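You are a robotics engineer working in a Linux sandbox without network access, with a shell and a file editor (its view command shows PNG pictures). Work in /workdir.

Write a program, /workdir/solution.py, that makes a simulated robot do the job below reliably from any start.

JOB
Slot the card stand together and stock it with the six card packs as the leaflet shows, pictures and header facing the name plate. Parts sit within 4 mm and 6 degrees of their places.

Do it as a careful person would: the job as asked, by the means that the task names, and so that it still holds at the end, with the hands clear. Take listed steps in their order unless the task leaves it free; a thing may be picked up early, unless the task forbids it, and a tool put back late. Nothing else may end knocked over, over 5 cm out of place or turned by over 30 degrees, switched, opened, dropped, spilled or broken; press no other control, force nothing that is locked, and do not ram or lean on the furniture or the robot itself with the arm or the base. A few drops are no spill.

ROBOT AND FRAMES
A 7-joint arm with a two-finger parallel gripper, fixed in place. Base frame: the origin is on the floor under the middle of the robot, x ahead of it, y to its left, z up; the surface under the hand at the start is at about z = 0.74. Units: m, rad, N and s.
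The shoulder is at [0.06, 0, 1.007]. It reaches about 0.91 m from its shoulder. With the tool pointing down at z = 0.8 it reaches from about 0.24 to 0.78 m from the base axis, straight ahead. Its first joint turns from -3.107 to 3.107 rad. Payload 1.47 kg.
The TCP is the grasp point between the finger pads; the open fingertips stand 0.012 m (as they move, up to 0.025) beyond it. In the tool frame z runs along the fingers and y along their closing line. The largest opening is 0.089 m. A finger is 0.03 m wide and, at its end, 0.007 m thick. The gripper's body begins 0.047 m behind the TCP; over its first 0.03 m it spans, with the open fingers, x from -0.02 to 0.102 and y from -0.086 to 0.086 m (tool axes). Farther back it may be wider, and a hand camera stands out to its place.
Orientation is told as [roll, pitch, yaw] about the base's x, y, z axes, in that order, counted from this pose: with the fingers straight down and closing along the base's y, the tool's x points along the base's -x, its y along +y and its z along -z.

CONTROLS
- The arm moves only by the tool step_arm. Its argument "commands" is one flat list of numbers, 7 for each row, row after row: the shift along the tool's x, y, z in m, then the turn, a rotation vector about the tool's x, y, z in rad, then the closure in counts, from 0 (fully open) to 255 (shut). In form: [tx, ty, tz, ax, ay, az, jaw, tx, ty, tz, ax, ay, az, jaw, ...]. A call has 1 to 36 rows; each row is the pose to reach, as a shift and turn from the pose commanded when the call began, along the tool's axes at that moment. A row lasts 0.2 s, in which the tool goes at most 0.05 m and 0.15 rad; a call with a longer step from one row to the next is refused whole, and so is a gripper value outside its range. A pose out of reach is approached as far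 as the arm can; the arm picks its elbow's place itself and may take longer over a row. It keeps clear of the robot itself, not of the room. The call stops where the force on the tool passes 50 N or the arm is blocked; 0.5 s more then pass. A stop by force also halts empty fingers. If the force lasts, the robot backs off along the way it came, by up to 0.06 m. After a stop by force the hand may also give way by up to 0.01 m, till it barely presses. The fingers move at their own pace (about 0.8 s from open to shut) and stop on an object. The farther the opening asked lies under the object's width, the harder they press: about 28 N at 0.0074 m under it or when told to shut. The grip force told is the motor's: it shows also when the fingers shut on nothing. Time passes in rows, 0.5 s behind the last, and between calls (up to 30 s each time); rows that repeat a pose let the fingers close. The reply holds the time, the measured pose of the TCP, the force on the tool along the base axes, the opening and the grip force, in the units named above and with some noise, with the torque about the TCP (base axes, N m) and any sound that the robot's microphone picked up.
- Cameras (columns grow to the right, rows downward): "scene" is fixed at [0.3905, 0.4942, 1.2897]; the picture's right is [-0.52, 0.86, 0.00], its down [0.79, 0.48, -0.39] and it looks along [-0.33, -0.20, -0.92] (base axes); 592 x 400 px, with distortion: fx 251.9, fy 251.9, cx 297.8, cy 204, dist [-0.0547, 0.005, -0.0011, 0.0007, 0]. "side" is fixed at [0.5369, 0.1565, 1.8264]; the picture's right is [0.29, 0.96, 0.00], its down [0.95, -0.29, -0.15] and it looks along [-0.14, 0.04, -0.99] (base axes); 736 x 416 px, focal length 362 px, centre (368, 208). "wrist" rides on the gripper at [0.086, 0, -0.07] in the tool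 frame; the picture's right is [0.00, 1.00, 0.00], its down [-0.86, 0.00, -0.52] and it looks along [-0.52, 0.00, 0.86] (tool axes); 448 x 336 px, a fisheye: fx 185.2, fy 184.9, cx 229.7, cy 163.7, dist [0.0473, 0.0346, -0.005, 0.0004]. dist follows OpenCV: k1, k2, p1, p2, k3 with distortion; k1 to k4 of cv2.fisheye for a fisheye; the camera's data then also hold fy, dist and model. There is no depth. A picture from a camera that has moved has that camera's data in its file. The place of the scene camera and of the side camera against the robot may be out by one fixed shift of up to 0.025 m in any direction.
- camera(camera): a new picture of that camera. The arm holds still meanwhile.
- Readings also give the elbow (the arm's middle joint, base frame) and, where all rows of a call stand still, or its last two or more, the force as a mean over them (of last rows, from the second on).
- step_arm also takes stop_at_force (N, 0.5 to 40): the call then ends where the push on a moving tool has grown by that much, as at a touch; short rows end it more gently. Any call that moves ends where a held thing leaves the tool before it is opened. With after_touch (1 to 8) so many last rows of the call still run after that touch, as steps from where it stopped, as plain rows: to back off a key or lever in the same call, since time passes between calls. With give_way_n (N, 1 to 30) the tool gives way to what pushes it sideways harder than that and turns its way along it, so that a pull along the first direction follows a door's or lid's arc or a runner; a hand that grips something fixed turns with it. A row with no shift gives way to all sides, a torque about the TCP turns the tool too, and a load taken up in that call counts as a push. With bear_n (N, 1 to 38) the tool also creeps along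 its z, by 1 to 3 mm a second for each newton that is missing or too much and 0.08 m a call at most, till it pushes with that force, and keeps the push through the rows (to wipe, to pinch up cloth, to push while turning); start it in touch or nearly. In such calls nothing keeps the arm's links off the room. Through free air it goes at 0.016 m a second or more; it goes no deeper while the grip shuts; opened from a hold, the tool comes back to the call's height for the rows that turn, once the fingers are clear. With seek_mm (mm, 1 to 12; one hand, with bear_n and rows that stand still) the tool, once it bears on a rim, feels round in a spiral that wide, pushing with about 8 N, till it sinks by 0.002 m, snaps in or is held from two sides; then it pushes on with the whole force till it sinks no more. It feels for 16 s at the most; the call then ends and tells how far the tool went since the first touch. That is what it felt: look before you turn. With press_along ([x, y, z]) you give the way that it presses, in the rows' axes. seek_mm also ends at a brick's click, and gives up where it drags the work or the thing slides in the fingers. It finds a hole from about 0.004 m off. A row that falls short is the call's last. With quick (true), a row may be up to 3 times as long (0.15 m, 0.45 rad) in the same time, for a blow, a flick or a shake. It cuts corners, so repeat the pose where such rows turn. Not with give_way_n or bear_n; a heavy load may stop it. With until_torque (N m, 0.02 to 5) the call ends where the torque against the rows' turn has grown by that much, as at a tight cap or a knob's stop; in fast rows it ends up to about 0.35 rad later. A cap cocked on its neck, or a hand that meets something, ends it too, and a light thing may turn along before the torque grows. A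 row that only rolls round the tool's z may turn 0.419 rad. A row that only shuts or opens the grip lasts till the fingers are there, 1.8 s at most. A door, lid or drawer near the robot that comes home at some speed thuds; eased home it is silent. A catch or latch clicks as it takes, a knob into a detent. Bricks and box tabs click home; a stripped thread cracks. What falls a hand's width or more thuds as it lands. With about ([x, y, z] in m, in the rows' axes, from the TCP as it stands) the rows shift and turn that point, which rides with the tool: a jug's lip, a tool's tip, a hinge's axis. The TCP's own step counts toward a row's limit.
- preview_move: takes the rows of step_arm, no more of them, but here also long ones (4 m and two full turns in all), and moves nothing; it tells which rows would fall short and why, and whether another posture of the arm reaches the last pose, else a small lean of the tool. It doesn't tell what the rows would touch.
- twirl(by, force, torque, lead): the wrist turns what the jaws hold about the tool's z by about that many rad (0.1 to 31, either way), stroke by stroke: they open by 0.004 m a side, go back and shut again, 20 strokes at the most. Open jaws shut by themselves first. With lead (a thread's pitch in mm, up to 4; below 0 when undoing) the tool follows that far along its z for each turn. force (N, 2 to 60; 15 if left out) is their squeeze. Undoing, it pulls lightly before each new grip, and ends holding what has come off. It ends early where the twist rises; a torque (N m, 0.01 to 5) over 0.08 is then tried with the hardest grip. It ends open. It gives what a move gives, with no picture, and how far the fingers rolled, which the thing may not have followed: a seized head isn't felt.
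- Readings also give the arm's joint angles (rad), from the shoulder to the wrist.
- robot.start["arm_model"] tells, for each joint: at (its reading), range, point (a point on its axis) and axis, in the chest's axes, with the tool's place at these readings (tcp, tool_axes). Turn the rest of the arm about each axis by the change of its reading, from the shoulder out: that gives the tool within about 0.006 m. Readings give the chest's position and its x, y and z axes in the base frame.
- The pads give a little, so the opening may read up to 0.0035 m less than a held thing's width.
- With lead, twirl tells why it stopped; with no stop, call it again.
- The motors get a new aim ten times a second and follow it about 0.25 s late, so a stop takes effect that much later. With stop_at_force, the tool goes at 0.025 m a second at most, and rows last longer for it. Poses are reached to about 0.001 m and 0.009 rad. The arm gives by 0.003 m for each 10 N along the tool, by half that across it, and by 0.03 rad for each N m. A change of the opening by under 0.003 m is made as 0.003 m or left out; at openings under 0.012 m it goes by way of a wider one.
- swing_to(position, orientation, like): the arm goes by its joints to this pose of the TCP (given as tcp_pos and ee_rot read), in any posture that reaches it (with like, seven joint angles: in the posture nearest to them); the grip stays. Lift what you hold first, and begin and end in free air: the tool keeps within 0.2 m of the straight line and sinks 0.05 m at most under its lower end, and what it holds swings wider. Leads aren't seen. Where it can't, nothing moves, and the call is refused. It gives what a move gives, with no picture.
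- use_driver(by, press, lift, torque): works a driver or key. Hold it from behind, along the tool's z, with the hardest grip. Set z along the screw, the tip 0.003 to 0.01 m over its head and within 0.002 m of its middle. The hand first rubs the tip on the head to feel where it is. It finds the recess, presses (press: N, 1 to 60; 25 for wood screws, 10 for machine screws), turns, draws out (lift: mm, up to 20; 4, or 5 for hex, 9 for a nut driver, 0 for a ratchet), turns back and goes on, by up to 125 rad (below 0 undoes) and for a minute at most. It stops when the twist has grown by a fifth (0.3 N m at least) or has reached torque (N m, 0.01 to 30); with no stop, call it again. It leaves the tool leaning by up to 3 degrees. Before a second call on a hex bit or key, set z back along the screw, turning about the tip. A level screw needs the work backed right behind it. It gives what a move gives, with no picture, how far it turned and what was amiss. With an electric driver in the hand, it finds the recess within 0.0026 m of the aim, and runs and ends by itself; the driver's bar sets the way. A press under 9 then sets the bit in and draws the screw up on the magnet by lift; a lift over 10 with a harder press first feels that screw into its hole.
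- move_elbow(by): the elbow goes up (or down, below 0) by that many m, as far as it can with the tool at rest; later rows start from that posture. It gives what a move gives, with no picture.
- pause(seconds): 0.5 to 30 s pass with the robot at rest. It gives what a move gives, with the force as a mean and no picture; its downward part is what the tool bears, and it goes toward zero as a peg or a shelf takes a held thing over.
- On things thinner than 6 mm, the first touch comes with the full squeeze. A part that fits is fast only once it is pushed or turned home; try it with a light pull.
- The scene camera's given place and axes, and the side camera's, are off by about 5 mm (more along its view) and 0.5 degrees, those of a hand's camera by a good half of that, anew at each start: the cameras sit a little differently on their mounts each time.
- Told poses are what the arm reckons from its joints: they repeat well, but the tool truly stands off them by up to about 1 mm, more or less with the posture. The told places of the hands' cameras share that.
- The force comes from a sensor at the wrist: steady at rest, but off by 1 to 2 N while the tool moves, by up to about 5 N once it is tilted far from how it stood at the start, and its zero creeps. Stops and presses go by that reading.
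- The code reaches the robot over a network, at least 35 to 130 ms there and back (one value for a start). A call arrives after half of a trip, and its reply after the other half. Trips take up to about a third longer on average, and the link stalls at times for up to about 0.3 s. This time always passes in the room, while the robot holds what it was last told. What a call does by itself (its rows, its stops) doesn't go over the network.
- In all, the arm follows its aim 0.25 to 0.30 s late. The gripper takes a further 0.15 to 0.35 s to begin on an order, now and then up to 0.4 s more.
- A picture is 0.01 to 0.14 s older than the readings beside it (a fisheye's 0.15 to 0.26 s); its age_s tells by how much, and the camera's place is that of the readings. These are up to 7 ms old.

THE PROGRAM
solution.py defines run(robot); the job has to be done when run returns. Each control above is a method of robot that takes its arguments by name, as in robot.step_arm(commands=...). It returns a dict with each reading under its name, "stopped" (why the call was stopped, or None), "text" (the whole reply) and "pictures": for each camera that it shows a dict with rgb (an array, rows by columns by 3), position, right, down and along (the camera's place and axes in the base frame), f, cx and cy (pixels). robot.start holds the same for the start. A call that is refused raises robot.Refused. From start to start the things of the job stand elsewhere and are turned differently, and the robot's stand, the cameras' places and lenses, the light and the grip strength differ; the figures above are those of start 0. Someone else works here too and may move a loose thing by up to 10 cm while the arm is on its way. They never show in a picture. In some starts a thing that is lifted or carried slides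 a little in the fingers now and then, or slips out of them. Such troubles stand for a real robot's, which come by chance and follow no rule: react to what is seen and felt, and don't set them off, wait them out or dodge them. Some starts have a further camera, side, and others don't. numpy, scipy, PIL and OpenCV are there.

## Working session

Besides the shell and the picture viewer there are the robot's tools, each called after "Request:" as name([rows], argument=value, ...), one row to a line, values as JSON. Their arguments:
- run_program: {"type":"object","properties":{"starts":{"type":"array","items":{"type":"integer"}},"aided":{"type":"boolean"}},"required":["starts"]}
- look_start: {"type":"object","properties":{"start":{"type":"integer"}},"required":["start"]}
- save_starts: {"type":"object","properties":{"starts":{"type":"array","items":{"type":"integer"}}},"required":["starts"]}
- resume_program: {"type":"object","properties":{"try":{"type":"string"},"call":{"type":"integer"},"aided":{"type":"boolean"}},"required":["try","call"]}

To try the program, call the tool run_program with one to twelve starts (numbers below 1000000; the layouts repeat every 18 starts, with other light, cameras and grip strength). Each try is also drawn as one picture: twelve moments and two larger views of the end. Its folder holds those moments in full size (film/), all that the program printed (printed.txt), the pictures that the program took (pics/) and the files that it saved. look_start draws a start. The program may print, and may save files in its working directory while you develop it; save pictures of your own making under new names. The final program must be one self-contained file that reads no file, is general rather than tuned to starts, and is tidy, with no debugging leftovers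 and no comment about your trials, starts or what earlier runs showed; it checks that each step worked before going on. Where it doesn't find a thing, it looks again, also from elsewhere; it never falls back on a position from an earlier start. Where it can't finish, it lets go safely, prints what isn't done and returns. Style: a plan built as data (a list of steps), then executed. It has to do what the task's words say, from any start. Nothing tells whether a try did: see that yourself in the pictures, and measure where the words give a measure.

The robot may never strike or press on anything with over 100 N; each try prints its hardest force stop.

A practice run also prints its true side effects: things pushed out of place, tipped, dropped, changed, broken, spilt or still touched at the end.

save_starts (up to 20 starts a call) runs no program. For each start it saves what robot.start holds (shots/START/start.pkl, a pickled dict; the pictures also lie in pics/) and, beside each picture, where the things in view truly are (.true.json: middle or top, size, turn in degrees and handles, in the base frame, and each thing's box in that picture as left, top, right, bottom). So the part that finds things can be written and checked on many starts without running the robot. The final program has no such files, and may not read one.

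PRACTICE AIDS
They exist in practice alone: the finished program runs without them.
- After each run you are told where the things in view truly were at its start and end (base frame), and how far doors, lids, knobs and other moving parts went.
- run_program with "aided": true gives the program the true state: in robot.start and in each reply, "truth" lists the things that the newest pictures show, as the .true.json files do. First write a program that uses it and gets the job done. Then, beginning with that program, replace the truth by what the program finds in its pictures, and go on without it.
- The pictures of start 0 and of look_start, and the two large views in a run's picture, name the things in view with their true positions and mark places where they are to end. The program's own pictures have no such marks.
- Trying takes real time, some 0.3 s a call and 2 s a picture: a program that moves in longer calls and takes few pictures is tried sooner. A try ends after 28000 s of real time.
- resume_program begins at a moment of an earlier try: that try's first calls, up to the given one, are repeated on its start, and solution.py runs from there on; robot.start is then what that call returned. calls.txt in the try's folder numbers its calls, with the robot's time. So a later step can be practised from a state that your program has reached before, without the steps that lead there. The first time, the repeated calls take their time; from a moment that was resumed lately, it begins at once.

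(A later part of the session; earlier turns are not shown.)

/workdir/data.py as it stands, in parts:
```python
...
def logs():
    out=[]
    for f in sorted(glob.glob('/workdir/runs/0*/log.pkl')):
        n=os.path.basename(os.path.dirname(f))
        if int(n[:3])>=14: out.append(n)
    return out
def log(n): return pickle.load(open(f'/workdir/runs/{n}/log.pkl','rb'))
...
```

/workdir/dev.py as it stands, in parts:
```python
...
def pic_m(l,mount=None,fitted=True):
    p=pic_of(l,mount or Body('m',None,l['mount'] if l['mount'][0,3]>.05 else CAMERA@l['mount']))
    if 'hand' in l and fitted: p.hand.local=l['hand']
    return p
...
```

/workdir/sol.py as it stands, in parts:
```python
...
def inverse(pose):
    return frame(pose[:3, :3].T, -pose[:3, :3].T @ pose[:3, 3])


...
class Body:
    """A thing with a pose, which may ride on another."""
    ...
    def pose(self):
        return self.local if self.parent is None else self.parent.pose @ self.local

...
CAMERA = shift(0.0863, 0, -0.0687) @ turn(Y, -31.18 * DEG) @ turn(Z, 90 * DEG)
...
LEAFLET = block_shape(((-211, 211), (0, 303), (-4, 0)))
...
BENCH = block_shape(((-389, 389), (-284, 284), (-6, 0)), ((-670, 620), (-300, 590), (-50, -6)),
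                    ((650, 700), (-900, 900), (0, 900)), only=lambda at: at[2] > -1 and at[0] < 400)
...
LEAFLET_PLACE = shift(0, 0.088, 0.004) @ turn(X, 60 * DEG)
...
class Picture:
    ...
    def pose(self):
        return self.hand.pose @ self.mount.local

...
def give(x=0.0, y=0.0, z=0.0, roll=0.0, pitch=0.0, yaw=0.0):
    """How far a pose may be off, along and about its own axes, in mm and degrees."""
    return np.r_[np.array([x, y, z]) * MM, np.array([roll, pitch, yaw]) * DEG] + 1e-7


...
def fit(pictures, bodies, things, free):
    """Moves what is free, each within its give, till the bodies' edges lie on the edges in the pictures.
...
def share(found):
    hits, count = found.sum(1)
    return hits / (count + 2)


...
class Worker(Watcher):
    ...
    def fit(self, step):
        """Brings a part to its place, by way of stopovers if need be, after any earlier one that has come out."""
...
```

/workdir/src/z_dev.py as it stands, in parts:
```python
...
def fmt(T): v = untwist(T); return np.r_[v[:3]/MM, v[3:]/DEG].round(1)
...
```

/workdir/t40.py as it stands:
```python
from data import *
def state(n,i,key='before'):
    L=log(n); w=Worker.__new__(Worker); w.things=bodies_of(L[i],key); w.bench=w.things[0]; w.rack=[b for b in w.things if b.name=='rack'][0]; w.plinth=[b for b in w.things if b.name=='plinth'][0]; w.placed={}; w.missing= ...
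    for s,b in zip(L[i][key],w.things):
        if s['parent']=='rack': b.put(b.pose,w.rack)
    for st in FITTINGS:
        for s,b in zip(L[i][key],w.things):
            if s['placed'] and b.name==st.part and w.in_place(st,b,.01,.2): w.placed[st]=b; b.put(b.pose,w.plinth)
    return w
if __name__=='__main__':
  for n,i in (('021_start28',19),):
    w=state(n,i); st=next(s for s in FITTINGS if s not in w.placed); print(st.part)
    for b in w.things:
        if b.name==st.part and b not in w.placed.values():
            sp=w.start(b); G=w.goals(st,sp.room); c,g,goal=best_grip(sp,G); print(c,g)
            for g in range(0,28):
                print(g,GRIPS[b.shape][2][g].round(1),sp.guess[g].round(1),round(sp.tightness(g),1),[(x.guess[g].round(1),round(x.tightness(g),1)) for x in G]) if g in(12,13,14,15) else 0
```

```bash
cd /workdir && cat src/j_worker.py src/z_dev.py src/z_drop.py build.sh dev.py data.py ed.py
```

```text
# ---------------------------------------------------------------- handling the parts

RELEASED = give(1.2, 1.2, 2, 1, 1, 0.8)
NUDGES = ((0, 0), (0, 0), (0.9, 0), (-0.9, 0), (0, 1), (0, -1), (0.9, 1), (-0.9, -1), (0.9, -1), (-0.9, 1))
WIDE_NUDGES = [(0, y) for y in (0, 0, 1, -1, 2, -2, 3, -3)]


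class Worker(Watcher):
    """Carries out the steps of the plan."""

    def __init__(self, robot):
        super().__init__(robot)
        self.grip = self.origin = self.focus = None
        self.redone = []

    # ------------------------------------------------------------ what to do next

    def to_come(self, steps):
        """The parts that these steps will add to the stand."""
        return [Body(step.part, SHAPES[step.part], self.place(step)) for step in steps if step not in self.placed]

    def goals(self, step, room):
        stand, shape = self.plinth.pose, SHAPES[step.part]
        way = [stand[:3, :3] @ offset * MM for offset in step.way]
        aim = self.place(step) @ shift(*np.multiply(step.aim, MM))
        back = stand[:3, 1] * (1 if shape in STANCES else 4)
        return [Spot(room, shape, aim @ flip, way, back=back) for flip in (np.eye(4), HALF_TURN)[:1 + step.reversible]]

    def start(self, body, *without):
        return Spot(self.room(body, *without), body.shape, body.pose, taking=True)

    def stops(self, room, shape, *keep_off):
        stops = fixture_stops(room, shape, self.rack) + mat_stops(room, shape, self.bench.pose)
        stops += fixture_stops(room, shape, self.plinth)
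        return [stop for stop in stops if all(stop[0].itself.gap(*space) > 0.01 for space in keep_off)]

    def in_the_way(self, steps):
        """The loose parts that lie where these steps are to put theirs."""
        parts = self.to_come(steps)
        return [body for body in self.loose() if parts and Room(parts).gap(body.pose, body.shape.boxes) < 0.005]

    def aside(self, body, *keep_off):
        """The move by which a part is best set aside for later, clear of these spaces, or None."""
        step = next(step for step in FITTINGS if step.part == body.name and step not in self.placed)
        start = self.start(body)
        later = Room(start.room.bodies + self.to_come(FITTINGS[:FITTINGS.index(step)]))
        grip, goal = plan_grip(start, self.goals(step, later), lambda: self.stops(later, body.shape, *keep_off), direct=False)
        if goal is None and not self.placed and body.shape not in STANCES:
            tops = [self.plinth.pose @ turn(Z, yaw * DEG) @ RESTS[body.shape][0] for yaw in range(0, 360, 15)]
            grip, goal = best_grip(start, [Spot(start.room, body.shape, top) for top in tops])[1:]
        return goal and (body, grip, goal, None)

    def moves(self, step):
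        """The moves that would bring a step nearer, best first: a part, a grip, where to put it, and the step if that does it."""
        yield from (self.aside(body) for body in self.in_the_way([step]) if body.name != step.part)
        options = []
        for body in self.things:
            if body.name == step.part and body not in self.placed.values():
                start = self.start(body)
                goals, distance = self.goals(step, start.room), np.linalg.norm(body.pose[:3, 3] - SHOULDER)
                urgent = body in self.in_the_way(FITTINGS) or body.pose[2, 2] < 0.99
                options.append((min(best_grip(start, goals)[0], 20) + distance - 30 * urgent, body, start, goals))
        options.sort(key=lambda option: option[0])
        for _, body, start, goals in options:
            face_down = body.shape is PACK and body.pose[2, 1] > 0.7
            grip, goal = plan_grip(start, goals, lambda: self.stops(start.room, body.shape), direct=not face_down)
            yield goal and (body, grip, goal, step if goal in goals else None)
        for (_, body, _, _), other in itertools.product(options, self.things):
            if other.shape in GRIPS and other not in (body, *self.placed.values()) and apart(body.pose, other.pose)[0] < 0.25:
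                freed = self.start(body, other)
                grip, goal = plan_grip(freed, self.goals(step, freed.room), lambda: self.stops(freed.room, body.shape))
                if goal:
                    hand = hand_boxes(opening(GRIPS[body.shape][1][grip]))
                    yield self.aside(other, (freed.tools[grip], hand), (goal.tools[grip], hand))

    # ------------------------------------------------------------ one move

    def confirm(self, body):
        """Measures a part that is about to be taken, and checks the others in view. Gives the picture."""
        for _ in range(3):
            before = body.pose
            picture, found = self.measure({body: looseness(body)})
            for other in [body, *self.loose()]:
                if amiss(found[other], 0.6 if other is body else 0.45):
                    self.focus = other.pose[:3, 3]
                    self.lose(other)
                    raise Trouble(f"the {other.name} is not where it was")
            if apart(before, body.pose)[0] < 0.003:
                break
        return picture

    def take(self, body, grip):
        """Picks a part up. Leaves it, and gives False, if it turns out to stand another way round."""
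        arm, (pose, width, _) = self.arm, (column[grip] for column in GRIPS[body.shape])
        self.focus = body.pose[:3, 3]
        self.spread(opening(width))
        self.go(body.pose @ pose @ shift(z=-0.045))
        picture = self.confirm(body)
        if self.read([picture], body):
            return False
        arm.move(body.pose @ pose @ shift(z=-0.03))
        touched = arm.feel(body.pose @ pose, 6)
        miss = untwist(inverse(body.pose @ pose) @ arm.tool)
        self.held, self.grip, self.origin = body, grip, body.pose
        body.local, body.parent = inverse(pose @ twist(miss * (1, 0, 1, 0, 1, 0))), picture.hand
        if touched:
            raise Trouble(f"the fingers met something on their way to the {body.name}")
        arm.open_to(max(0.0, width - (0.006 if body.shape is PACK else 0.008)))
        if not max(0.0015, width - 0.0052) < arm.width < width + 0.002 or amiss(self.measure({body: self.slack(0, 0.4)})[1][body], 0.5):
            raise Trouble(f"the fingers missed the {body.name}")
        arm.holding = arm.width
        if arm.feel(shift(z=0.018) @ arm.aim, 12):
            raise Trouble(f"the {body.name} is caught")
        return True

    def slack(self, slide, swing):
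        """How far the held part may be off in the fingers, when it may have slid down by so many mm and swung by so many degrees."""
        axes = self.held.local[:3, :3]
        closing, down = np.abs(axes[1]), np.abs((self.arm.tool[2, :3] * (1, 0, 1)) @ axes)
        return give(*(0.8 - 0.3 * closing + slide * down + (swing - 0.4) * (1 - closing)), *(0.4 + (swing - 0.4) * (0.3 + 0.7 * closing)))

    def measure_load(self):
        """Measures the held part against the stand. It is taken to have swung only if that fits the picture clearly better."""
        body = self.held
        picture, found = self.measure({self.plinth: STANDING, body: self.slack(2, 0.4)})
        steady, seat = share(found[body]), body.local
        swung = share(fit([picture], [body], self.things, {body: self.slack(4, 4)})[body])
        if swung < max(steady + 0.15, 0.7):
            body.local = seat
            if amiss(found[body], 0.4):
                raise Trouble(f"the {body.name} has shifted in the fingers")

    def put(self, goal, step=None):
        """Sets the held part down: in the stand if a step is given, else on a stopover."""
        arm, body, anchor = self.arm, self.held, self.plinth if step else self.bench
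        seat, width = inverse(anchor.pose) @ goal.pose, GRIPS[body.shape][1][self.grip]

        def tool_at(offset):
            return shift(*offset) @ anchor.pose @ seat @ inverse(body.local)

        def goes_down(nudge):
            for k, offset in enumerate(goal.way):
                if k and arm.feel(tool_at(offset + nudge), 5):
                    return False
                if k < 2:
                    self.measure_load()
                    arm.move(tool_at(offset + nudge), 0.03)
            room, ends = self.room(body), [tool_at(nudge - sink * Z) for sink in np.arange(6, -8, -1) * MM]
            arm.feel(next((end for end in ends if room.gap(end, hand_boxes(width), 0.004) > 0), ends[-1]), 5, 0.02)
            return arm.tool[2, 3] - tool_at(nudge)[2, 3] < min(0.011, goal.way[0][2] / 3.5)

        self.go(tool_at(goal.way[0]), 0.1)
        self.focus = goal.pose[:3, 3]
        for nudge in NUDGES if step else WIDE_NUDGES:
            if goes_down(anchor.pose[:3, :2] @ nudge * MM):
                break
            arm.move(shift(z=tool_at(goal.way[0])[2, 3] - arm.aim[2, 3]) @ arm.aim, 0.04)
        else:
            raise Trouble(f"the {body.name} does not go in")
        arm.open_to(opening(width, True))
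        self.held = None
        body.put(anchor.pose @ seat, self.plinth if step else None)
        if step:
            self.placed[step] = body
        arm.move(arm.aim @ shift(z=-0.045), 0.05)
        picture, found = self.measure({self.plinth: STANDING, body: RELEASED if step else looseness(body)})
        if amiss(found[body], 0.5 if step else 0.65) or step and not self.in_place(step, body, *TOLERANCE):
            self.review(self.take_stock(self.focus), [step])
        elif self.read([picture], body):
            self.review([], [step])

    def shift_part(self, body, grip, goal, step):
        if self.take(body, grip):
            self.put(goal, step)

    def review(self, pictures, steps):
        """Takes those of these steps as not done whose part sits badly and can be taken out again."""
        for step, body in [(step, self.placed[step]) for step in steps if step in self.placed]:
            self.read(pictures, body)
            if not self.in_place(step, body, *TOLERANCE) and body in self.movable() and self.redone.count(step) < 2:
                start = self.start(body)
                if best_grip(start, [start])[2]:
                    self.redone.append(step)
                    body.put(self.placed.pop(step).pose)

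    # ------------------------------------------------------------ the steps

    def gather(self):
        """Fetches the loose parts that will be hard to get at once the stand is up."""
        def effort(body, bodies):
            spot = Spot(Room(bodies), body.shape, body.pose, taking=True)
            return best_grip(spot, [spot])[0] / 2

        for _ in range(8):
            fixed = [body for body in self.things if body not in self.loose()]
            screened = [body for body in self.loose()
                        if effort(body, fixed + self.to_come(FITTINGS)) > max(effort(body, fixed) + 1.5, 5)]
            move = next(filter(None, map(self.aside, self.in_the_way(FITTINGS) + screened)), None)
            if move is None:
                return
            self.shift_part(*move)

    def fit(self, step):
        """Brings a part to its place, by way of stopovers if need be, after any earlier one that has come out."""
        for _ in range(12):
            due = next((due for due in FITTINGS[:FITTINGS.index(step) + 1] if due not in self.placed), None)
            if due is None:
                return
            move = next(filter(None, self.moves(due)), None)
            if move is None:
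                raise Trouble(f"no {due.part} can be taken")
            self.shift_part(*move)
        raise Trouble(f"the {step.part} does not get to its place")

    def inspect(self):
        """Looks the finished stand over, and mends what can be mended."""
        self.review(self.take_stock(apply(self.plinth.pose, 0.07 * Z)), FITTINGS)
        self.fit(FITTINGS[-1])

    # ------------------------------------------------------------ when something goes wrong

    def free_hand(self):
        """Puts what is held back or on a stopover, failing that straight down, and lifts the hand clear."""
        arm = self.arm
        with contextlib.suppress(Trouble):
            if arm.holding:
                arm.feel(shift(z=0.03) @ arm.aim, 10)
                room, shape = self.room(self.held), self.held.shape
                spots = [Spot(room, shape, self.origin), *(put for put, _ in self.stops(room, shape))]
                self.put(min(spots, key=lambda spot: spot.cost(self.grip) + (spot is not spots[0])))
        with contextlib.suppress(Trouble):
            if arm.holding:
                arm.feel(shift(z=TABLE - arm.aim[2, 3]) @ arm.aim, 5)
        if self.held:
            body, self.held = self.held, None
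            body.put(arm.tool @ body.local)
            self.focus = np.r_[body.pose[:2, 3], MAT + 0.03]
            body.put(self.origin)
            self.lose(body)
        if self.grip is not None or arm.jaw:
            arm.open_to(arm.width + 0.012)
        arm.feel(shift(z=0.05) @ arm.aim, 10)

    def attempt(self, step):
        """Carries a step out, taking stock and trying again after each trouble. Gives the last trouble, or None."""
        action, last = getattr(self, step.action), None
        for _ in range(8):
            try:
                if last:
                    self.free_hand()
                if last and step.action != "survey":
                    self.take_stock(self.plinth.pose[:3, 3] if self.focus is None else self.focus)
                return action(step) if step.part else action()
            except Trouble as trouble:
                last = trouble
        return last

    def withdraw(self):
        with contextlib.suppress(Trouble):
            self.free_hand()
        with contextlib.suppress(Trouble):
            self.arm.follow([self.arm.aim, *arch_over(self.arm.aim, self.arm.aim, 1.05, self.arm.spin)[0]], 0.1)


def run(robot):
    worker = Worker(robot)
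    for step in PLAN:
        trouble = worker.attempt(step)
        if trouble:
            print(f"Stopped at: {step.action} {step.part}".strip() + f", because {trouble}.")
            break
    worker.withdraw()
    undone = [step.part for step in FITTINGS
              if step not in worker.placed or not worker.in_place(step, worker.placed[step], 4 * MM, 6 * DEG)]
    print("Not in place: " + ", ".join(undone) if undone else "The stand is built and stocked.")


import pickle, traceback, builtins, sys, time
DETAIL = []; EVENTS = []
def note(*a): DETAIL.append(' '.join(map(str, a)))
def event(*a): note('**', *a); EVENTS.append(' '.join(map(str, a)))
np.set_printoptions(suppress=True, precision=2, linewidth=200)
def fmt(T): v = untwist(T); return np.r_[v[:3]/MM, v[3:]/DEG].round(1)
f1 = lambda v: ' '.join(f'{x:.1f}' for x in v)
NAMES = {v: k for k, v in list(globals().items()) if isinstance(v, Shape)}
_find = find
def find(sights, family, things, hints=()):
    t = time.process_time(); r = _find(sights, family, things, hints); b = family[0]; C = sorted(b.found, key=lambda c: -c[0])[:3]
    note('  find', b.name, r, len(sights), ' '.join(f'{c[0]:.2f},{c[1]:.2f},{np.round(c[4], 2)}#{c[2]}' for c in C), f'n{len(b.found)} {time.process_time() - t:.0f}s', fmt(b.pose)); return r
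Base = Worker
class Worker(Base):
    def __init__(self, robot):
        super().__init__(robot); self.log = []; globals()['W'] = self
        cam = robot.camera
        def camera(**k):
            r = cam(**k); self.raw = r; self.calls += 1; return r
        robot.camera = camera; self.calls = 0
        st = robot.step_arm; seen = set()
        def step_arm(**k):
            r = st(**k); self.calls += 1; lines = [x for x in r['text'].split('\n') if not any(x.startswith(y) for y in ('t:', 'tcp_pos', 'ee_rot', 'ft_force', 'mean force', 'wrist_t', 'width', 'grip_f', 'joint', 'elbow', 'chest'))]
            key = ''.join(c for c in ' '.join(lines) if not c.isdigit())
            if key not in seen or 'heard' in key: seen.add(key); note('  >>', r['t'], lines, r['stopped'])
            return r
        robot.step_arm = step_arm
        feel = self.arm.feel
        def feel2(pose, *a):
            r = feel(pose, *a); note('  feel', r, f1(fmt(inverse(pose) @ self.arm.tool)), '|', f1(self.arm.reading['ft_force'])); return r
        self.arm.feel = feel2
    def state(self):
        return [dict(name=b.name, shape=NAMES[b.shape], pose=b.pose, held=b is self.held, placed=b in self.placed.values(), parent=b.parent and b.parent.name) for b in self.things]
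    def look(self):
        p = super().look(); self.pic = p; self.told = p.hand.pose; self.locals = {b: b.local for b in self.things}
        f = sys._getframe(1); names = []
        while f: names.append(f.f_code.co_name); f = f.f_back
        tag = next(n for n in names if n in ('survey', 'take_stock', 'measure_load', 'take', 'put'))
        self.log.append(dict(tag=tag, pic=self.raw['pictures']['wrist'], width=p.width, q=self.arm.reading['joint angles'], t=self.arm.reading['t'], truth=self.raw.get('truth'), before=self.state(), mount=self.mount.local, white=self.white)); p.entry = self.log[-1]
        return p
    def measure(self, free):
        picture, found = super().measure(free); body = list(free)[-1]; l = self.log[-1]
        l.update(after=self.state(), name=body.name, index=self.things.index(body), hand=picture.hand.pose)
        out = f"{share(found[body]):.2f}/{found[body][1].sum():.0f} d[{f1(fmt(inverse(self.locals[body]) @ body.local))}] hand[{f1(fmt(inverse(self.told) @ picture.hand.pose)[:3])}]"
        out += ' ' + ','.join(f'{b.name}:{share(v):.2f}' for b, v in found.items() if b is not body and amiss(v, .6))
        note(len(self.log) - 1, f"t{self.arm.reading['t']:.0f}", l['tag'], body.name, out)
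        return picture, found
    def measure_load(self):
        super().measure_load(); d = fmt(inverse(self.locals[self.held]) @ self.held.local); e = inverse(self.pic.hand.pose) @ self.pic.entry['after'][self.pic.entry['index']]['pose']
        if apart(e, self.held.local)[0] > 1e-6: event('swung', self.held.name, f1(d))
    def adjust(self, pictures, mount=False):
        found = super().adjust(pictures, mount)
        for p in pictures: p.entry.update(hand=p.hand.pose, mount=self.mount.local, after=self.state())
        note('adjust', len(pictures), f'#{len(self.log)}', f1(fmt(inverse(CAMERA) @ self.mount.local)), ' '.join(f'{b.name[:4]}:{share(v):.2f}' for b, v in found.items())); return found
    def lose(self, body): event('lose', body.name); super().lose(body)
    def read(self, pictures, body):
        r = super().read(pictures, body)
        if r: (event if self.log[-1]['tag'] != 'survey' else note)('read turned', body.name)
        return r
    def shift_part(self, body, grip, goal, step):
        T = body.pose @ GRIPS[body.shape][0][grip]
        (note if step else event)('move', body.name, 'final' if step else 'aside', f'w{GRIPS[body.shape][1][grip] * 1000:.0f} lean {lean_of(T) / DEG:.0f}>{lean_of(goal.tools[grip]) / DEG:.0f}')
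        super().shift_part(body, grip, goal, step)
    def review(self, pictures, steps):
        n = len(self.redone); super().review(pictures, steps)
        if len(steps) == 1 or len(self.redone) > n: event('review', steps[0] and steps[0].part, 'redo', [s.part for s in self.redone[n:]])
    def free_hand(self):
        e = sys._getframe(1).f_locals.get('last')
        if e: event(f"t{self.arm.reading['t']:.0f} #{len(self.log)} TROUBLE", e, self.held and self.held.name, f'z{self.arm.tool[2, 3]:.3f}'); note('   at', [f.name for f in traceback.extract_tb(e.__traceback__)])
        super().free_hand()
_run = run
def run(robot):
    try: _run(robot)
    except Exception: print(traceback.format_exc()[-900:])
    finally:
        err = [np.abs(fmt(inverse(W.place(s)) @ b.pose)[:3]).max() for s, b in W.placed.items()]
        for s, b in W.placed.items(): note('final', s.part, fmt(inverse(W.place(s)) @ b.pose))
        print('; '.join(EVENTS)[:1500], '| worst', max(err or [0]))
        pickle.dump(W.log, open('log.pkl', 'wb')); open('detail.txt', 'w').write('\n'.join(DETAIL))

# dev only: lets go of panels on the way, to exercise the recovery
Logged = Worker
PLAN = [Step("survey"), Step("gather"), *FITTINGS[:6]]
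class Worker(Logged):
    def __init__(self, robot):
        super().__init__(robot); self.dropped = set(); self.rng = np.random.default_rng(int(abs(robot.start['joint angles'][0]) * 1e3 + robot.start['pictures']['wrist']['rgb'].sum()) % 99991)
    def go(self, pose, speed=0.14, floor=MAT + 0.085):
        b, arm = self.held, self.arm
        if b and b.shape in STANCES and b not in self.dropped and self.rng.random() < 0.6:
            self.dropped.add(b)
            legs = route(self.room(b), [(np.eye(4), hand_boxes(round(arm.width, 3))), (b.local, b.shape.boxes)], arm.aim, pose, arm.spin, floor)
            P = sum(legs, []); k = int(len(P) * self.rng.uniform(.15, 1)) + 1
            arm.follow(P[:k], speed); w = arm.width; arm.open_to(w + .004); arm.open_to(0)
            raise Trouble('test drop')
        if b: self.dropped.add(b)
        super().go(pose, speed, floor)
    def attempt(self, step):
        self.fails = 0
        return super().attempt(step)
    def take_stock(self, target):
        self.fails += 1
        if self.fails > 4: raise RuntimeError('gave up')
        return super().take_stock(target)
#!/bin/bash
cd /workdir; cat src/[a-y]_*.py > solution.py; for f in "$@"; do cat src/$f >> solution.py; done; python3 -c "import ast;ast.parse(open('solution.py').read())"
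import glob,sys,types,pickle,json
def source(): return ''.join(open(f).read() for f in sorted(glob.glob('/workdir/src/[a-y]_*.py')))
open('/workdir/sol.py','w').write(source())
from sol import *
from lib0 import save,rect,start,truth
np.set_printoptions(suppress=True,precision=3,linewidth=200)
def load(run,name='log.pkl'): return pickle.load(open(glob.glob(f'/workdir/runs/{run}_*')[0]+'/'+name,'rb'))
def pic_of(l,mount=None): return Picture(l['pic'],mount or Body('m',None,CAMERA),l['width'])
def asdict(p): return dict(rgb=np.sqrt(p.rgb*255).astype(np.uint8),position=p.pose[:3,3],right=p.pose[:3,0],down=p.pose[:3,1],along=p.pose[:3,2],f=p.focal[0],fy=p.focal[1],cx=p.centre[0],cy=p.centre[1],dist=p.dist,model='fisheye' if p.fisheye else 'radial')
def fmt(T): v=untwist(T); return np.r_[v[:3]/MM,v[3:]/DEG].round(2)
def overlay(p,bodies,others=(),s=3,crop=None):
    im=p.rgb/np.percentile(p.rgb,99.5); im=(np.clip(im,0,1)**0.35*255).astype(np.uint8); im=cv2.resize(im,None,fx=s,fy=s,interpolation=cv2.INTER_CUBIC)
    for b in bodies:
        i,px,n=clear_edges(p,b,[*bodies,*others])
        if not len(i): continue
        o,st=nearest_edges(edge_profiles(p,px,n,1.75))
        for q,oo,ss in zip(px,o,st):
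            cv2.circle(im,tuple((((q+.5)*s-.5)*16).astype(int)),14,(0,255,0) if abs(oo)<1 and ss>2.5*p.grain else (255,0,0),-1,cv2.LINE_AA,4)
    if crop is not None: im=im[crop[1]*s:crop[3]*s,crop[0]*s:crop[2]*s]
    return im[::-1,::-1]
def grid(ims,nc):
    h=max(i.shape[0] for i in ims); w=max(i.shape[1] for i in ims)
    ims=[np.pad(i,((0,h-i.shape[0]),(0,w-i.shape[1]),(0,0))) for i in ims]
    while len(ims)%nc: ims.append(ims[0]*0)
    return np.vstack([np.hstack(ims[i:i+nc]) for i in range(0,len(ims),nc)])
def true_pose(t):
    """pose of the shape frame from a truth entry (upright things)"""
    n=t['name']; c=np.array(t['centre']); yaw=t['yaw']*DEG
    if 'plinth' in n: return PLINTH,flat(c[0],c[1],t['foot_top_z'][1],yaw)
    if 'shelf' in n: return SHELF,flat(c[0],c[1],t['foot_top_z'][0],yaw)
    if 'pack' in n: return PACK,flat(*c,yaw)@turn(X,-t['tilt']*DEG)
    if 'low rail' in n: return LOW_RAIL,flat(c[0],c[1],t['foot_top_z'][0],yaw)
    if 'tall rail' in n: return TALL_RAIL,flat(c[0],c[1],t['foot_top_z'][0],yaw)
    if 'header' in n: return HEADER,flat(c[0],c[1],t['foot_top_z'][0],yaw)
    if 'side' in n: return LEFT_SIDE,flat(c[0],c[1],t['foot_top_z'][0],yaw)
import sol
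def bodies_of(l,key='after',L=None):
    st=l.get(key) or l['before']
    return [Body(s['name'],getattr(sol,s['shape']),s['pose'].copy()) for s in st]
def pic_m(l,mount=None,fitted=True):
    p=pic_of(l,mount or Body('m',None,l['mount'] if l['mount'][0,3]>.05 else CAMERA@l['mount']))
    if 'hand' in l and fitted: p.hand.local=l['hand']
    return p
def show(run,idx,s=2,nc=2,crop=(20,0,440,290),key='after'):
    L=load(run); ims=[]
    for i in idx:
        l=L[i]; B=[b for b in bodies_of(l,key) if b.shape is not BENCH]
        im=overlay(pic_m(l),B,s=s,crop=crop).copy(); cv2.putText(im,f"{i} {l['tag']}",(5,25),0,.8,(0,255,255),2); ims.append(im)
    save('s.png',grid(ims,nc))
def shown(run,idx,s=2,nc=2,crop=(20,0,440,290),key='after',marks=True):
    L=pickle.load(open(f'/workdir/runs/{run}/log.pkl','rb')); ims=[]
    for i in idx:
        l=L[i]; B=[b for b in bodies_of(l,key) if b.shape is not BENCH] if marks else []
        im=overlay(pic_m(l),B,s=s,crop=crop).copy(); cv2.putText(im,f"{i} {l['tag']}",(5,25),0,.8,(0,255,255),2); ims.append(im)
    save('s.png',grid(ims,nc))
from dev import *
import os
def logs():
    out=[]
    for f in sorted(glob.glob('/workdir/runs/0*/log.pkl')):
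        n=os.path.basename(os.path.dirname(f))
        if int(n[:3])>=14: out.append(n)
    return out
def log(n): return pickle.load(open(f'/workdir/runs/{n}/log.pkl','rb'))
def survey_of(n):
    L=[l for l in log(n)[:13] if l['tag']=='survey' and 'after' in l]; return L
def sub(f,a,b,n=1):
    s=open('/workdir/src/'+f).read(); assert s.count(a)>=1,(f,a); open('/workdir/src/'+f,'w').write(s.replace(a,b) if n==0 else s.replace(a,b,n))
```

```bash
cd /workdir && head -30 runs/022_start41/detail.txt | cut -c1-330; cat t16.py; cat t42.py
```

```text
  >> 2.0 [] None
  find rack False 7 0.09,0.61,[0.65 0.62 0.   0.61]#1 0.09,0.61,[0.65 0.62 0.   0.61]#2 0.00,0.00,0#0 n9 8s [163.2 406.6 746.    0.   -0.  -44.7]
  find plinth False 7 0.17,0.60,[1.29 0.65 0.   0.6 ]#2 0.00,0.00,0#0 0.00,0.00,[1.37 0.69 0.   0.53]#1 n6 3s [ 397.7  321.9  764.     0.     0.  -155.5]
  find rack False 13 0.17,0.60,[1.27 0.65 0.   0.6 ]#7 0.17,0.60,[1.27 0.65 0.   0.6 ]#3 0.17,0.60,[1.27 0.65 0.   0.6 ]#1 n9 17s [162.2 407.1 746.   -0.    0.  -44.8]
  find plinth False 13 0.00,0.00,0#0 0.00,0.00,[2.62 0.7  0.   0.51]#1 0.00,0.00,[2.46 0.66 0.   0.58]#2 n6 5s [ 397.4  322.7  764.    -0.     0.  -155.2]
  find rack False 19 0.00,0.00,0#0 0.00,0.00,[1.82 0.65 0.   0.58]#1 0.00,0.00,[1.83 0.65 0.   0.57]#2 n9 22s [342.1 579.4 746.    0.    0.  134.4]
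  find plinth False 19 0.00,0.00,0#0 0.00,0.00,[3.79 0.68 0.   0.54]#1 0.00,0.00,[3.67 0.66 0.   0.54]#2 n3 6s [ 397.2  321.4  764.    -0.    -0.  -155.4]
** t118 #20 TROUBLE the rack is nowhere to be seen None z1.035
   at ['attempt', 'survey']
  feel False -0.3 0.2 -0.6 -0.4 -0.1 0.0 | 0.4 -0.1 -0.2
  find rack True 7 0.51,0.92,[0.71 0.67 0.   0.92]#1 0.00,0.00,0#0 0.00,0.00,[0.49 0.34 0.   0.24]#2 n3 2s [162.9 403.1 746.   -0.    0.  -44.8]
  find plinth True 7 1.40,0.99,[1.44 0.72 0.   0.99]#1 1.29,0.99,[1.34 0.67 0.   0.99]#2 0.00,0.00,0#0 n3 1s [ 395.3  319.5  764.    -0.    -0.  -155.1]
adjust 10 #31 3.4 -2.8 -7.8 -0.0 0.1 -0.4 rack:0.97 low :0.90 tall:0.88 tall:0.90 left:0.89 righ:0.90 head:0.93 plin:1.00
  find strawberry pack True 10 0.86,0.95,[1.05 0.69 0.   0.95]#2 0.84,0.95,[1.05 0.68 0.   0.95]#1 0.59,0.96,[0.7  0.53 0.   0.96]#3 n7 2s [520.7 137.9 784.3  -0.3  -0.5 -41.9]
  find strawberry pack True 10 0.58,0.96,[0.69 0.52 0.   0.96]#1 0.00,0.00,0#0 0.00,0.00,[-0.19 -0.08  0.    0.37]#2 n4 1s [ 616.3  -35.3  784.5 -149.9   99.    -0.5]
  find sunflower pack True 10 0.75,0.98,[0.83 0.5  0.   0.98]#2 0.75,0.98,[0.83 0.5  0.   0.98]#4 0.73,0.97,[0.81 0.49 0.   0.97]#3 n7 2s [789.8 261.4 785.2   0.   -0.7  88.2]
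  find sunflower pack True 10 0.68,0.97,[0.76 0.58 0.   0.97]#1 0.00,0.00,0#0 0.00,0.00,[0.09 0.07 0.   0.46]#2 n7 2s [474.5  91.6 784.3  -0.1  -0.5 -49.1]
  find rose pack True 10 0.67,0.99,[0.71 0.5  0.   0.99]#2 0.66,0.94,[0.84 0.59 0.   0.94]#1 0.00,0.00,0#0 n4 2s [ 731.6   79.2  784.6 -174.8  -42.8    0.2]
  find rose pack True 10 0.67,0.95,[0.84 0.59 0.   0.95]#1 0.00,0.00,0#0 0.00,0.00,[0.49 0.18 0.   0.37]#2 n7 2s [566.4 184.5 784.7  64.3 168.1  -0.4]
  find shelf True 10 3.48,0.97,[1.71 0.61 2.34 0.97]#2 3.43,0.97,[1.73 0.62 2.34 0.97]#7 3.05,0.96,[1.68 0.68 2.13 0.96]#1 n10 3s [523.8 411.1 748.    0.3   0.4 135. ]
  find shelf True 10 3.05,0.96,[1.68 0.68 2.13 0.96]#1 3.03,0.96,[1.66 0.68 2.13 0.96]#7 3.03,0.96,[1.66 0.67 2.14 0.96]#3 n10 3s [704.3 238.1 748.1  -0.3   0.4 135. ]
  find shelf True 10 2.69,0.95,[1.56 0.62 1.88 0.95]#7 2.69,0.95,[1.55 0.62 1.88 0.95]#1 0.00,0.00,0#0 n10 3s [630.8 201.  747.5  -0.5  -0.2 -33.5]
read turned sunflower pack
adjust 10 #31 3.6 -2.9 -7.7 -0.0 0.1 -0.4 rack:0.97 low :0.91 tall:0.89 tall:0.90 left:0.90 righ:0.89 head:0.94 plin:1.00 stra:0.96 stra:0.96 sunf:0.99 sunf:0.98 rose:0.99 rose:0.95 shel:0.97 shel:0.96 shel:0.96
move left side final w5 lean 0>0
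31 t231 take left side 0.88/133 d[0.3 0.4 0.1 -0.4 -0.2 -0.1] hand[0.9 0.1 0.5] 
  feel False 0.6 -0.5 0.2 0.2 0.1 -0.0 | 0.6 -0.5 -0.1
32 t236 take left side 0.93/100 d[-0.2 -0.4 -0.1 0.1 -0.2 -0.0] hand[0.5 -0.1 1.0] 
  feel False 0.4 -0.1 -0.1 0.2 0.1 -0.0 | 0.5 -0.6 -0.5
33 t245 measure_load left side 0.84/101 d[0.0 -0.2 0.5 0.1 -0.1 -0.0] hand[-0.4 0.3 0.9] 
# replays the survey of a log through the real Watcher
from data import *
import time,sol
_find=sol.find
def find(sights,family,things,hints=()):
    r=_find(sights,family,things,hints); b=family[0]; m=max(b.found); OUT.append(f"{b.name[:4]}{'' if r else '!'}{m[1]:.2f}n{len(b.found)}"); return r
sol.find=find
class Fake(Watcher):
    def __init__(s,L):
        s.mount=Body('m',None,CAMERA); s.things,s.missing,s.placed,s.held=[],[],{},None; s.L=L
        s.P=[pic_m(l,s.mount,fitted=False) for l in L]; s.arm=types.SimpleNamespace(open_to=lambda w:0); s.toured=0
    def find_bench(s):
        B=bodies_of(s.L[0]); s.bench=Body('bench',BENCH,B[0].pose@flat(.003,-.003,0,.005)); s.things=[s.bench,Body('leaflet',LEAFLET,s.bench.pose@LEAFLET_PLACE)]; return s.P[0]
    def tour(s,*a): s.toured+=1; return s.P[1:7] if s.toured==1 else []
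    def circle(s,t): return s.P[7:10]
if __name__=='__main__':
  for n in sys.argv[1:]:
    OUT=[]; t=time.time(); w=Fake(survey_of(n)); w.survey(); T=truth(int(n.split('start')[1])%18)
    err=[]
    for b in w.things:
        if b.shape in RESTS or b.shape is PLINTH:
            c=[true_pose(x)[1] for x in T if b.name.split()[0] in x['name']]
            e=min(apart(b.pose,p@f) for p in c for f in (np.eye(4),HALF_TURN)[:1+(b.shape is SHELF)]) if b.shape is not SHELF else min((apart(b.pose,p@f) for p in c for f in (np.eye(4),HALF_TURN)),key=lambda e:e[0]+e[1])
            if e[0]>.0025 or e[1]>.03: err.append(f'{b.name}:{e[0]*1000:.0f}/{e[1]/DEG:.0f}')
    print(n,' '.join(OUT),'missing',len(w.missing),err,f'{time.time()-t:.0f}s')
from t40 import *
def look(items,s=2,nc=3,crop=(70,20,390,280),marks=True):
    ims=[]
    for n,i in items:
        l=log(n)[i]; B=[b for b in bodies_of(l) if b.shape is not BENCH] if marks else []
        im=overlay(pic_m(l),B,s=s,crop=crop).copy(); cv2.putText(im,f"{n} {i}",(5,25),0,.8,(0,255,255),2); ims.append(im)
    save('s.png',grid(ims,nc))
if __name__=='__main__': look(eval(sys.argv[1]))
```

```bash
cd /workdir && cat > t45.py <<'E'
from data import *
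R=[]
for n in logs():
    L=log(n)
    m=[l['mount'] for l in L if l['tag']=='survey']
    if not m: continue
    f=lambda m: fmt(inverse(CAMERA)@m) if m[0,3]>.05 else fmt(m)
    R.append(f(L[-1]['mount'])); print(n,R[-1])
print(np.mean(R,0),np.std(R,0))
L=log('022_start41')
for i in (0,1,7,13,19,20,21,27,30): print(i,fmt(inverse(CAMERA)@L[i]['mount']), [fmt(b['pose']) for b in L[i]['before'][:1]])
E
python3 t45.py
```

```text
014_start11 [-3.31  0.6  -4.15  0.3   0.15  0.23]
015_start0 [ 1.44  1.19 -5.83 -0.13 -0.01  0.01]
015_start2 [ 0.71  2.67 -5.74 -0.14 -0.03  0.06]
015_start4 [ 1.53  1.79 -5.03 -0.16  0.14  0.09]
015_start8 [ 0.4   0.41 -2.88 -0.13  0.25 -0.12]
017_start0 [ 1.41  1.28 -5.73 -0.14 -0.04  0.01]
017_start1 [ 2.32 -0.82 -3.2  -0.3   0.12 -0.26]
017_start10 [-0.97  0.72 -1.83  0.33 -0.11  0.28]
017_start14 [ 0.07 -0.26 -2.35 -0.5   0.06 -0.12]
017_start16 [ 1.02  3.57 -1.77 -0.15 -0.08  0.06]
017_start7 [-0.92 -0.59 -6.57  0.12  0.31 -0.16]
018_start10 [-1.54  0.99 -2.86  0.29 -0.05  0.23]
018_start7 [-0.77 -0.25 -7.18  0.1   0.33 -0.21]
019_start10 [-1.22  0.99 -2.83  0.28 -0.1   0.28]
019_start16 [ 0.63  3.67 -2.36 -0.26 -0.   -0.06]
019_start2 [ 0.57  2.96 -6.49 -0.17  0.02  0.04]
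019_start7 [-0.9  -0.33 -7.3   0.09  0.36 -0.21]
020_start0 [ 1.24  1.61 -6.56 -0.16  0.02 -0.04]
020_start14 [ 0.23  0.5  -2.91 -0.55  0.04 -0.14]
020_start17 [ 2.89 -0.39 -5.35 -0.11 -0.17 -0.02]
020_start4 [ 1.7   2.15 -5.89 -0.19  0.14  0.03]
020_start8 [-0.05  0.74 -3.49 -0.2   0.31 -0.21]
020_start9 [-1.79  1.27 -3.2  -0.1   0.39 -0.34]
021_start19 [-1.6   2.56  2.81 -0.18 -0.1   0.08]
021_start21 [  0.15  -2.09 -11.07  -0.39  -0.03   0.06]
021_start23 [ 0.99  3.56 -6.06  0.14  0.07 -0.16]
021_start24 [-0.94  2.04  5.34 -0.28  0.14  0.06]
021_start28 [ 1.74  0.35  4.34 -0.35 -0.01 -0.2 ]
021_start29 [ 1.43  2.42 -2.28  0.09  0.18 -0.02]
021_start30 [-0.13  0.37 -3.23 -0.2  -0.07  0.09]
021_start31 [ 1.21  3.56  1.53 -0.21 -0.05  0.28]
021_start32 [ 1.53 -1.95 -5.51 -0.37 -0.04 -0.36]
021_start33 [ 1.89  0.1  -4.4  -0.22 -0.02  0.01]
022_start36 [ 2.27 -1.36 -8.32 -0.53  0.25 -0.08]
022_start37 [ 1.04 -2.09  2.8  -0.55 -0.29  0.1 ]
022_start39 [-0.07  3.73 -0.26 -0.11  0.28 -0.07]
022_start41 [ 3.61 -2.91 -7.71 -0.01  0.09 -0.41]
022_start42 [ 2.78 -3.04 -4.01 -0.29  0.02  0.23]
022_start47 [-1.55  3.22 -5.26 -0.17  0.12  0.12]
[ 0.488  0.845 -3.661 -0.141  0.066 -0.022] [1.479 1.848 3.441 0.226 0.156 0.176]
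0 [0. 0. 0. 0. 0. 0.] []
1 [0. 0. 0. 0. 0. 0.] []
7 [0. 0. 0. 0. 0. 0.] [array([517.32, 400.32, 746.  ,   0.  ,   0.  , -45.  ])]
13 [-2.74 -2.73 -5.04  0.49  0.38 -0.18] [array([502.26, 392.52, 746.  ,   0.  ,  -0.  , -44.86])]
19 [-2.74 -2.73 -5.04  0.49  0.38 -0.18] [array([502.26, 392.52, 746.  ,   0.  ,  -0.  , -44.86])]
20 [-2.74 -2.73 -5.04  0.49  0.38 -0.18] [array([502.26, 392.52, 746.  ,   0.  ,  -0.  , -44.86])]
21 [ 3.61 -2.91 -7.71 -0.01  0.09 -0.41] [array([502.26, 392.52, 746.  ,   0.  ,  -0.  , -44.86])]
27 [ 3.61 -2.91 -7.71 -0.01  0.09 -0.41] [array([509.92, 399.65, 746.  ,   0.  ,   0.  , -45.75])]
30 [ 3.61 -2.91 -7.71 -0.01  0.09 -0.41] [array([505.57, 392.84, 746.  ,  -0.  ,   0.  , -44.92])]
```

```bash
cd /workdir && cat > t46.py <<'E'
from data import *
import time
def trial(n,variant):
    L=log(n); S=[l for l in L if l['tag']=='survey']
    k=next(i for i,l in enumerate(S) if l['before'])  # first with bench
    P0=S[k-1:k+6]; true=L[-1]['mount']
    if true[0,3]<.05 or len(S)<8: return None
    mount=Body('m',None,CAMERA); P=[pic_m(l,mount,fitted=False) for l in P0]
    for p,l in zip(P,P0): p.mount=mount
    b=S[k]['before'][0]['pose']; bench=Body('bench',BENCH,b.copy()); leaf=Body('leaflet',LEAFLET,b@LEAFLET_PLACE); T=[bench,leaf]
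    found=variant(P,T,mount)
    return fmt(inverse(true)@mount.local), [round(share(v),2) for v in found.values()], fmt(inverse(b)@bench.pose)[[0,1,5]], fmt(inverse(bench.pose@LEAFLET_PLACE)@leaf.pose)
def v0(P,T,m): return fit(P,T,T,{T[0]:give(6,6,0,0,0,1),T[1]:give(6,6,1,1,0,1),m:give(2,2,2,.4,.4,.4)})
def v1(P,T,m):
    for s in (8,3):
        r=fit(P,T,T,{T[0]:give(s,s,0,0,0,s/6),T[1]:give(s,s,s/3,1,0,s/6),m:give(2,2,4,.3,.3,.3)})
    return r
if __name__=='__main__':
  for n in logs():
    if int(n[:3])<20: continue
    for v in (v0,v1):
        r=trial(n,v)
        if r: print(n,v.__name__,*r)
E
python3 t46.py
```

```text
020_start0 v0 [-0.65  0.54  2.56  0.11  0.07  0.02] [np.float64(0.93), np.float64(0.88)] [  5.13 -10.04   0.51] [-0.81 -4.39 -1.75  1.77 -0.45  0.21]
020_start0 v1 [-0.7   0.5   2.33  0.07  0.09  0.02] [np.float64(0.93), np.float64(0.95)] [  5.14 -10.17   0.51] [-0.86 -2.69  2.44  0.32 -0.44  0.48]
020_start14 v0 [ 0.18  1.13  2.2   0.16  0.   -0.05] [np.float64(0.84), np.float64(0.83)] [-0.58 -5.09  1.3 ] [-1.45 -3.52  0.2  -0.45 -1.12  0.56]
020_start14 v1 [ 0.56  1.49  2.24  0.19 -0.04  0.01] [np.float64(0.84), np.float64(0.87)] [-0.42 -5.15  1.23] [-1.04 -2.58  2.4  -1.74 -1.06  0.76]
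020_start17 v0 [ 0.24 -0.13  2.24  0.04 -0.05 -0.01] [np.float64(0.91), np.float64(0.98)] [ 0.63 -7.85  0.13] [-0.77 -3.02  1.1   0.11 -0.12  0.09]
020_start17 v1 [ 0.51  0.3   2.35  0.06 -0.08 -0.  ] [np.float64(0.91), np.float64(0.97)] [ 0.72 -7.93  0.11] [-1.23 -2.15  2.52 -0.64 -0.09  0.08]
020_start4 v0 [ 0.54  1.01  2.97  0.19 -0.05  0.07] [np.float64(0.91), np.float64(0.69)] [  4.24 -12.81   0.06] [ 3.32 -7.02 -9.03  0.61 -0.06  0.12]
020_start4 v1 [ 0.4   0.72  2.79  0.14 -0.04  0.04] [np.float64(0.91), np.float64(0.98)] [  4.15 -12.87   0.09] [-0.59 -1.86  3.87 -0.4  -0.08  0.07]
020_start8 v0 [ 0.09  0.74  1.64  0.13 -0.01  0.01] [np.float64(0.9), np.float64(0.69)] [ 4.06 -7.32  1.65] [ 0.73 -4.88 -1.98  0.44 -1.41  0.84]
020_start8 v1 [ 0.73  1.26  1.7   0.17 -0.07  0.08] [np.float64(0.9), np.float64(0.83)] [ 4.21 -7.3   1.56] [-0.18 -2.75  2.01 -0.14 -1.37  1.02]
020_start9 v0 [ 0.33  1.14  2.96  0.18 -0.03  0.04] [np.float64(0.87), np.float64(0.84)] [ 3.88 -7.01  1.19] [-0.52 -4.12 -0.19  1.04 -1.04  0.54]
020_start9 v1 [ 0.86  1.77  3.02  0.23 -0.08  0.09] [np.float64(0.87), np.float64(0.94)] [ 4.   -6.96  1.11] [-0.97 -2.62  2.9   1.24 -0.97  0.78]
021_start19 v0 [-0.29 -0.28  1.65  0.    0.04 -0.01] [np.float64(0.88), np.float64(0.84)] [ -2.68 -10.42  -0.36] [-0.45 -3.91 -0.53  0.67  0.31 -0.04]
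021_start19 v1 [-0.4   0.62  1.84  0.07  0.07 -0.07] [np.float64(0.88), np.float64(0.96)] [ -2.76 -10.58  -0.29] [-0.83 -0.23  4.43 -0.8   0.25 -0.23]
021_start21 v0 [-0.52 -1.14  9.89 -0.13 -0.02  0.01] [np.float64(0.68), np.float64(0.72)] [  0.74 -19.83  -0.71] [ -5.97  -4.47 -13.13   1.15   0.62   0.32]
021_start21 v1 [-3.53 -2.36  9.75 -0.18  0.3  -0.2 ] [np.float64(0.64), np.float64(0.94)] [  0.07 -20.61  -0.47] [-5.95 -0.98 -5.12 -2.35  0.38 -0.18]
021_start23 v0 [ 0.4   0.36  1.73  0.06 -0.01  0.1 ] [np.float64(0.92), np.float64(0.48)] [  3.13 -13.46  -0.07] [  6.08 -13.88  -9.94   0.89   0.07   1.93]
021_start23 v1 [0.42 0.36 1.67 0.06 0.   0.05] [np.float64(0.91), np.float64(0.95)] [  3.08 -13.53  -0.05] [-0.15 -1.8   3.89 -0.    0.05  0.  ]
021_start24 v0 [-0.11 -0.34 -6.64 -0.02  0.04  0.2 ] [np.float64(0.68), np.float64(0.83)] [ -3.07 -14.38   0.53] [11.58 -0.87 -9.55  0.09 -0.46  0.51]
021_start24 v1 [ 1.02  2.24 -3.36  0.23 -0.04  0.21] [np.float64(0.68), np.float64(0.87)] [ -0.84 -12.79   0.45] [ 4.73 -1.06 -4.24  1.58 -0.39  0.46]
021_start28 v0 [ 0.7  -1.73 -2.68  0.23 -0.06  0.1 ] [np.float64(0.66), np.float64(0.63)] [ 8.24 -6.93  1.82] [-4.94  0.69 -5.47  1.26 -1.6   1.81]
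021_start28 v1 [ 0.13  1.39  1.82  0.14  0.   -0.02] [np.float64(0.88), np.float64(0.81)] [ 3.04 -3.79  1.97] [-1.11 -3.32  2.15  1.59 -1.71  1.27]
021_start29 v0 [ 0.25  0.35  2.09  0.08 -0.03  0.08] [np.float64(0.92), np.float64(0.87)] [ 6.32 -8.01  0.65] [-0.1  -3.22  1.02 -0.11 -0.57  0.4 ]
021_start29 v1 [ 0.55  1.12  2.21  0.15 -0.06  0.1 ] [np.float64(0.92), np.float64(0.93)] [ 6.35 -8.02  0.63] [-0.83 -1.72  3.14  0.37 -0.55  0.41]
021_start30 v0 [-0.21  0.26  2.36  0.03  0.01 -0.03] [np.float64(0.94), np.float64(0.78)] [  0.47 -11.23  -0.09] [ 1.76 -9.83 -5.55 -0.19  0.07 -0.15]
021_start30 v1 [-0.13  0.45  2.41  0.05 -0.    0.  ] [np.float64(0.94), np.float64(0.95)] [  0.52 -11.14  -0.12] [-0.65 -2.3   2.25 -0.15  0.11 -0.07]
021_start31 v0 [-0.38 -2.11 -0.4  -0.2   0.05 -0.06] [np.float64(0.77), np.float64(0.81)] [-0.2  -5.8   1.64] [ 1.62 -5.81 -1.64  0.89 -1.41  1.39]
021_start31 v1 [-0.68 -0.35  0.32 -0.09  0.11 -0.02] [np.float64(0.83), np.float64(0.8)] [ 0.5  -6.11  1.71] [ 0.08 -4.44  0.98  0.95 -1.48  1.54]
021_start32 v0 [-0.91  2.59  3.54  0.37  0.07  0.12] [np.float64(0.84), np.float64(0.63)] [ 5.55 -9.28  1.09] [ 2.06 -7.77 -7.38 -0.52 -0.94  0.6 ]
021_start32 v1 [-0.26  1.99  3.39  0.27 -0.    0.18] [np.float64(0.84), np.float64(0.93)] [ 5.8  -9.39  1.03] [-1.36 -2.04  5.84  0.34 -0.89  0.46]
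021_start33 v0 [ 0.18  1.57  2.1   0.19 -0.06  0.17] [np.float64(0.87), np.float64(0.68)] [  0.58 -12.87  -0.36] [-1.71 -4.68 -6.59  2.61  0.32 -0.22]
021_start33 v1 [-0.79  0.44  1.77  0.06  0.03 -0.01] [np.float64(0.86), np.float64(0.96)] [  0.2  -13.05  -0.2 ] [-0.71 -1.62  3.45 -0.77  0.17 -0.07]
022_start36 v0 [-1.01  0.95  2.35  0.14  0.12 -0.12] [np.float64(0.86), np.float64(0.78)] [  5.16 -12.27   0.89] [ 1.86 -7.52 -7.34  1.8  -0.78  0.73]
022_start36 v1 [-0.04 -0.12  2.1  -0.    0.02  0.08] [np.float64(0.92), np.float64(0.95)] [  5.69 -12.34   0.7 ] [-0.66 -2.72  1.83  0.73 -0.62  0.52]
022_start37 v0 [ 0.34  0.13  2.11  0.08  0.05 -0.07] [np.float64(0.87), np.float64(0.7)] [ -0.94 -11.43  -0.41] [ 1.2  -6.95 -5.91  3.06  0.33  0.52]
022_start37 v1 [ 0.52  0.04  1.97  0.02  0.02 -0.1 ] [np.float64(0.87), np.float64(0.89)] [ -1.12 -11.63  -0.37] [-0.19 -1.26  4.99 -0.51  0.33 -0.06]
022_start39 v0 [ 0.47  0.14  1.08  0.03 -0.05 -0.01] [np.float64(0.81), np.float64(0.88)] [ 3.6  -6.48  0.99] [ 0.32 -4.53  0.98  1.51 -0.87  0.82]
022_start39 v1 [ 0.86  1.22  1.32  0.13 -0.08  0.  ] [np.float64(0.81), np.float64(0.88)] [ 3.77 -6.35  0.97] [-0.22 -3.16  3.22  0.88 -0.83  0.77]
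022_start41 v0 [-6.36  0.13  2.65  0.49  0.29  0.22] [np.float64(0.68), np.float64(0.69)] [ -5.13 -16.16   0.14] [  1.34 -12.79 -11.54  -0.68  -0.13  -0.1 ]
022_start41 v1 [-0.3   0.38  1.83  0.08  0.06 -0.03] [np.float64(0.91), np.float64(0.95)] [ -2.86 -13.63   0.05] [-0.26 -3.23  2.08  0.83 -0.01  0.15]
022_start42 v0 [-0.77  0.36  2.29  0.06  0.06 -0.  ] [np.float64(0.9), np.float64(0.94)] [ 2.58 -9.93 -0.22] [-0.41 -3.75  0.58  0.57  0.19  0.01]
022_start42 v1 [-0.54  0.85  2.34  0.09  0.05 -0.02] [np.float64(0.9), np.float64(0.95)] [ 2.59 -9.94 -0.22] [-0.83 -1.99  3.05 -0.47  0.19 -0.01]
022_start47 v0 [ 0.28  0.92  1.56  0.12 -0.02  0.07] [np.float64(0.92), np.float64(0.9)] [ 5.9  -8.04  0.63] [-0.18 -4.3  -0.16  1.21 -0.55  0.53]
022_start47 v1 [ 0.46  1.79  1.68  0.21 -0.04  0.06] [np.float64(0.92), np.float64(0.93)] [ 5.88 -8.02  0.64] [-0.91 -2.47  2.31  0.74 -0.55  0.47]
```

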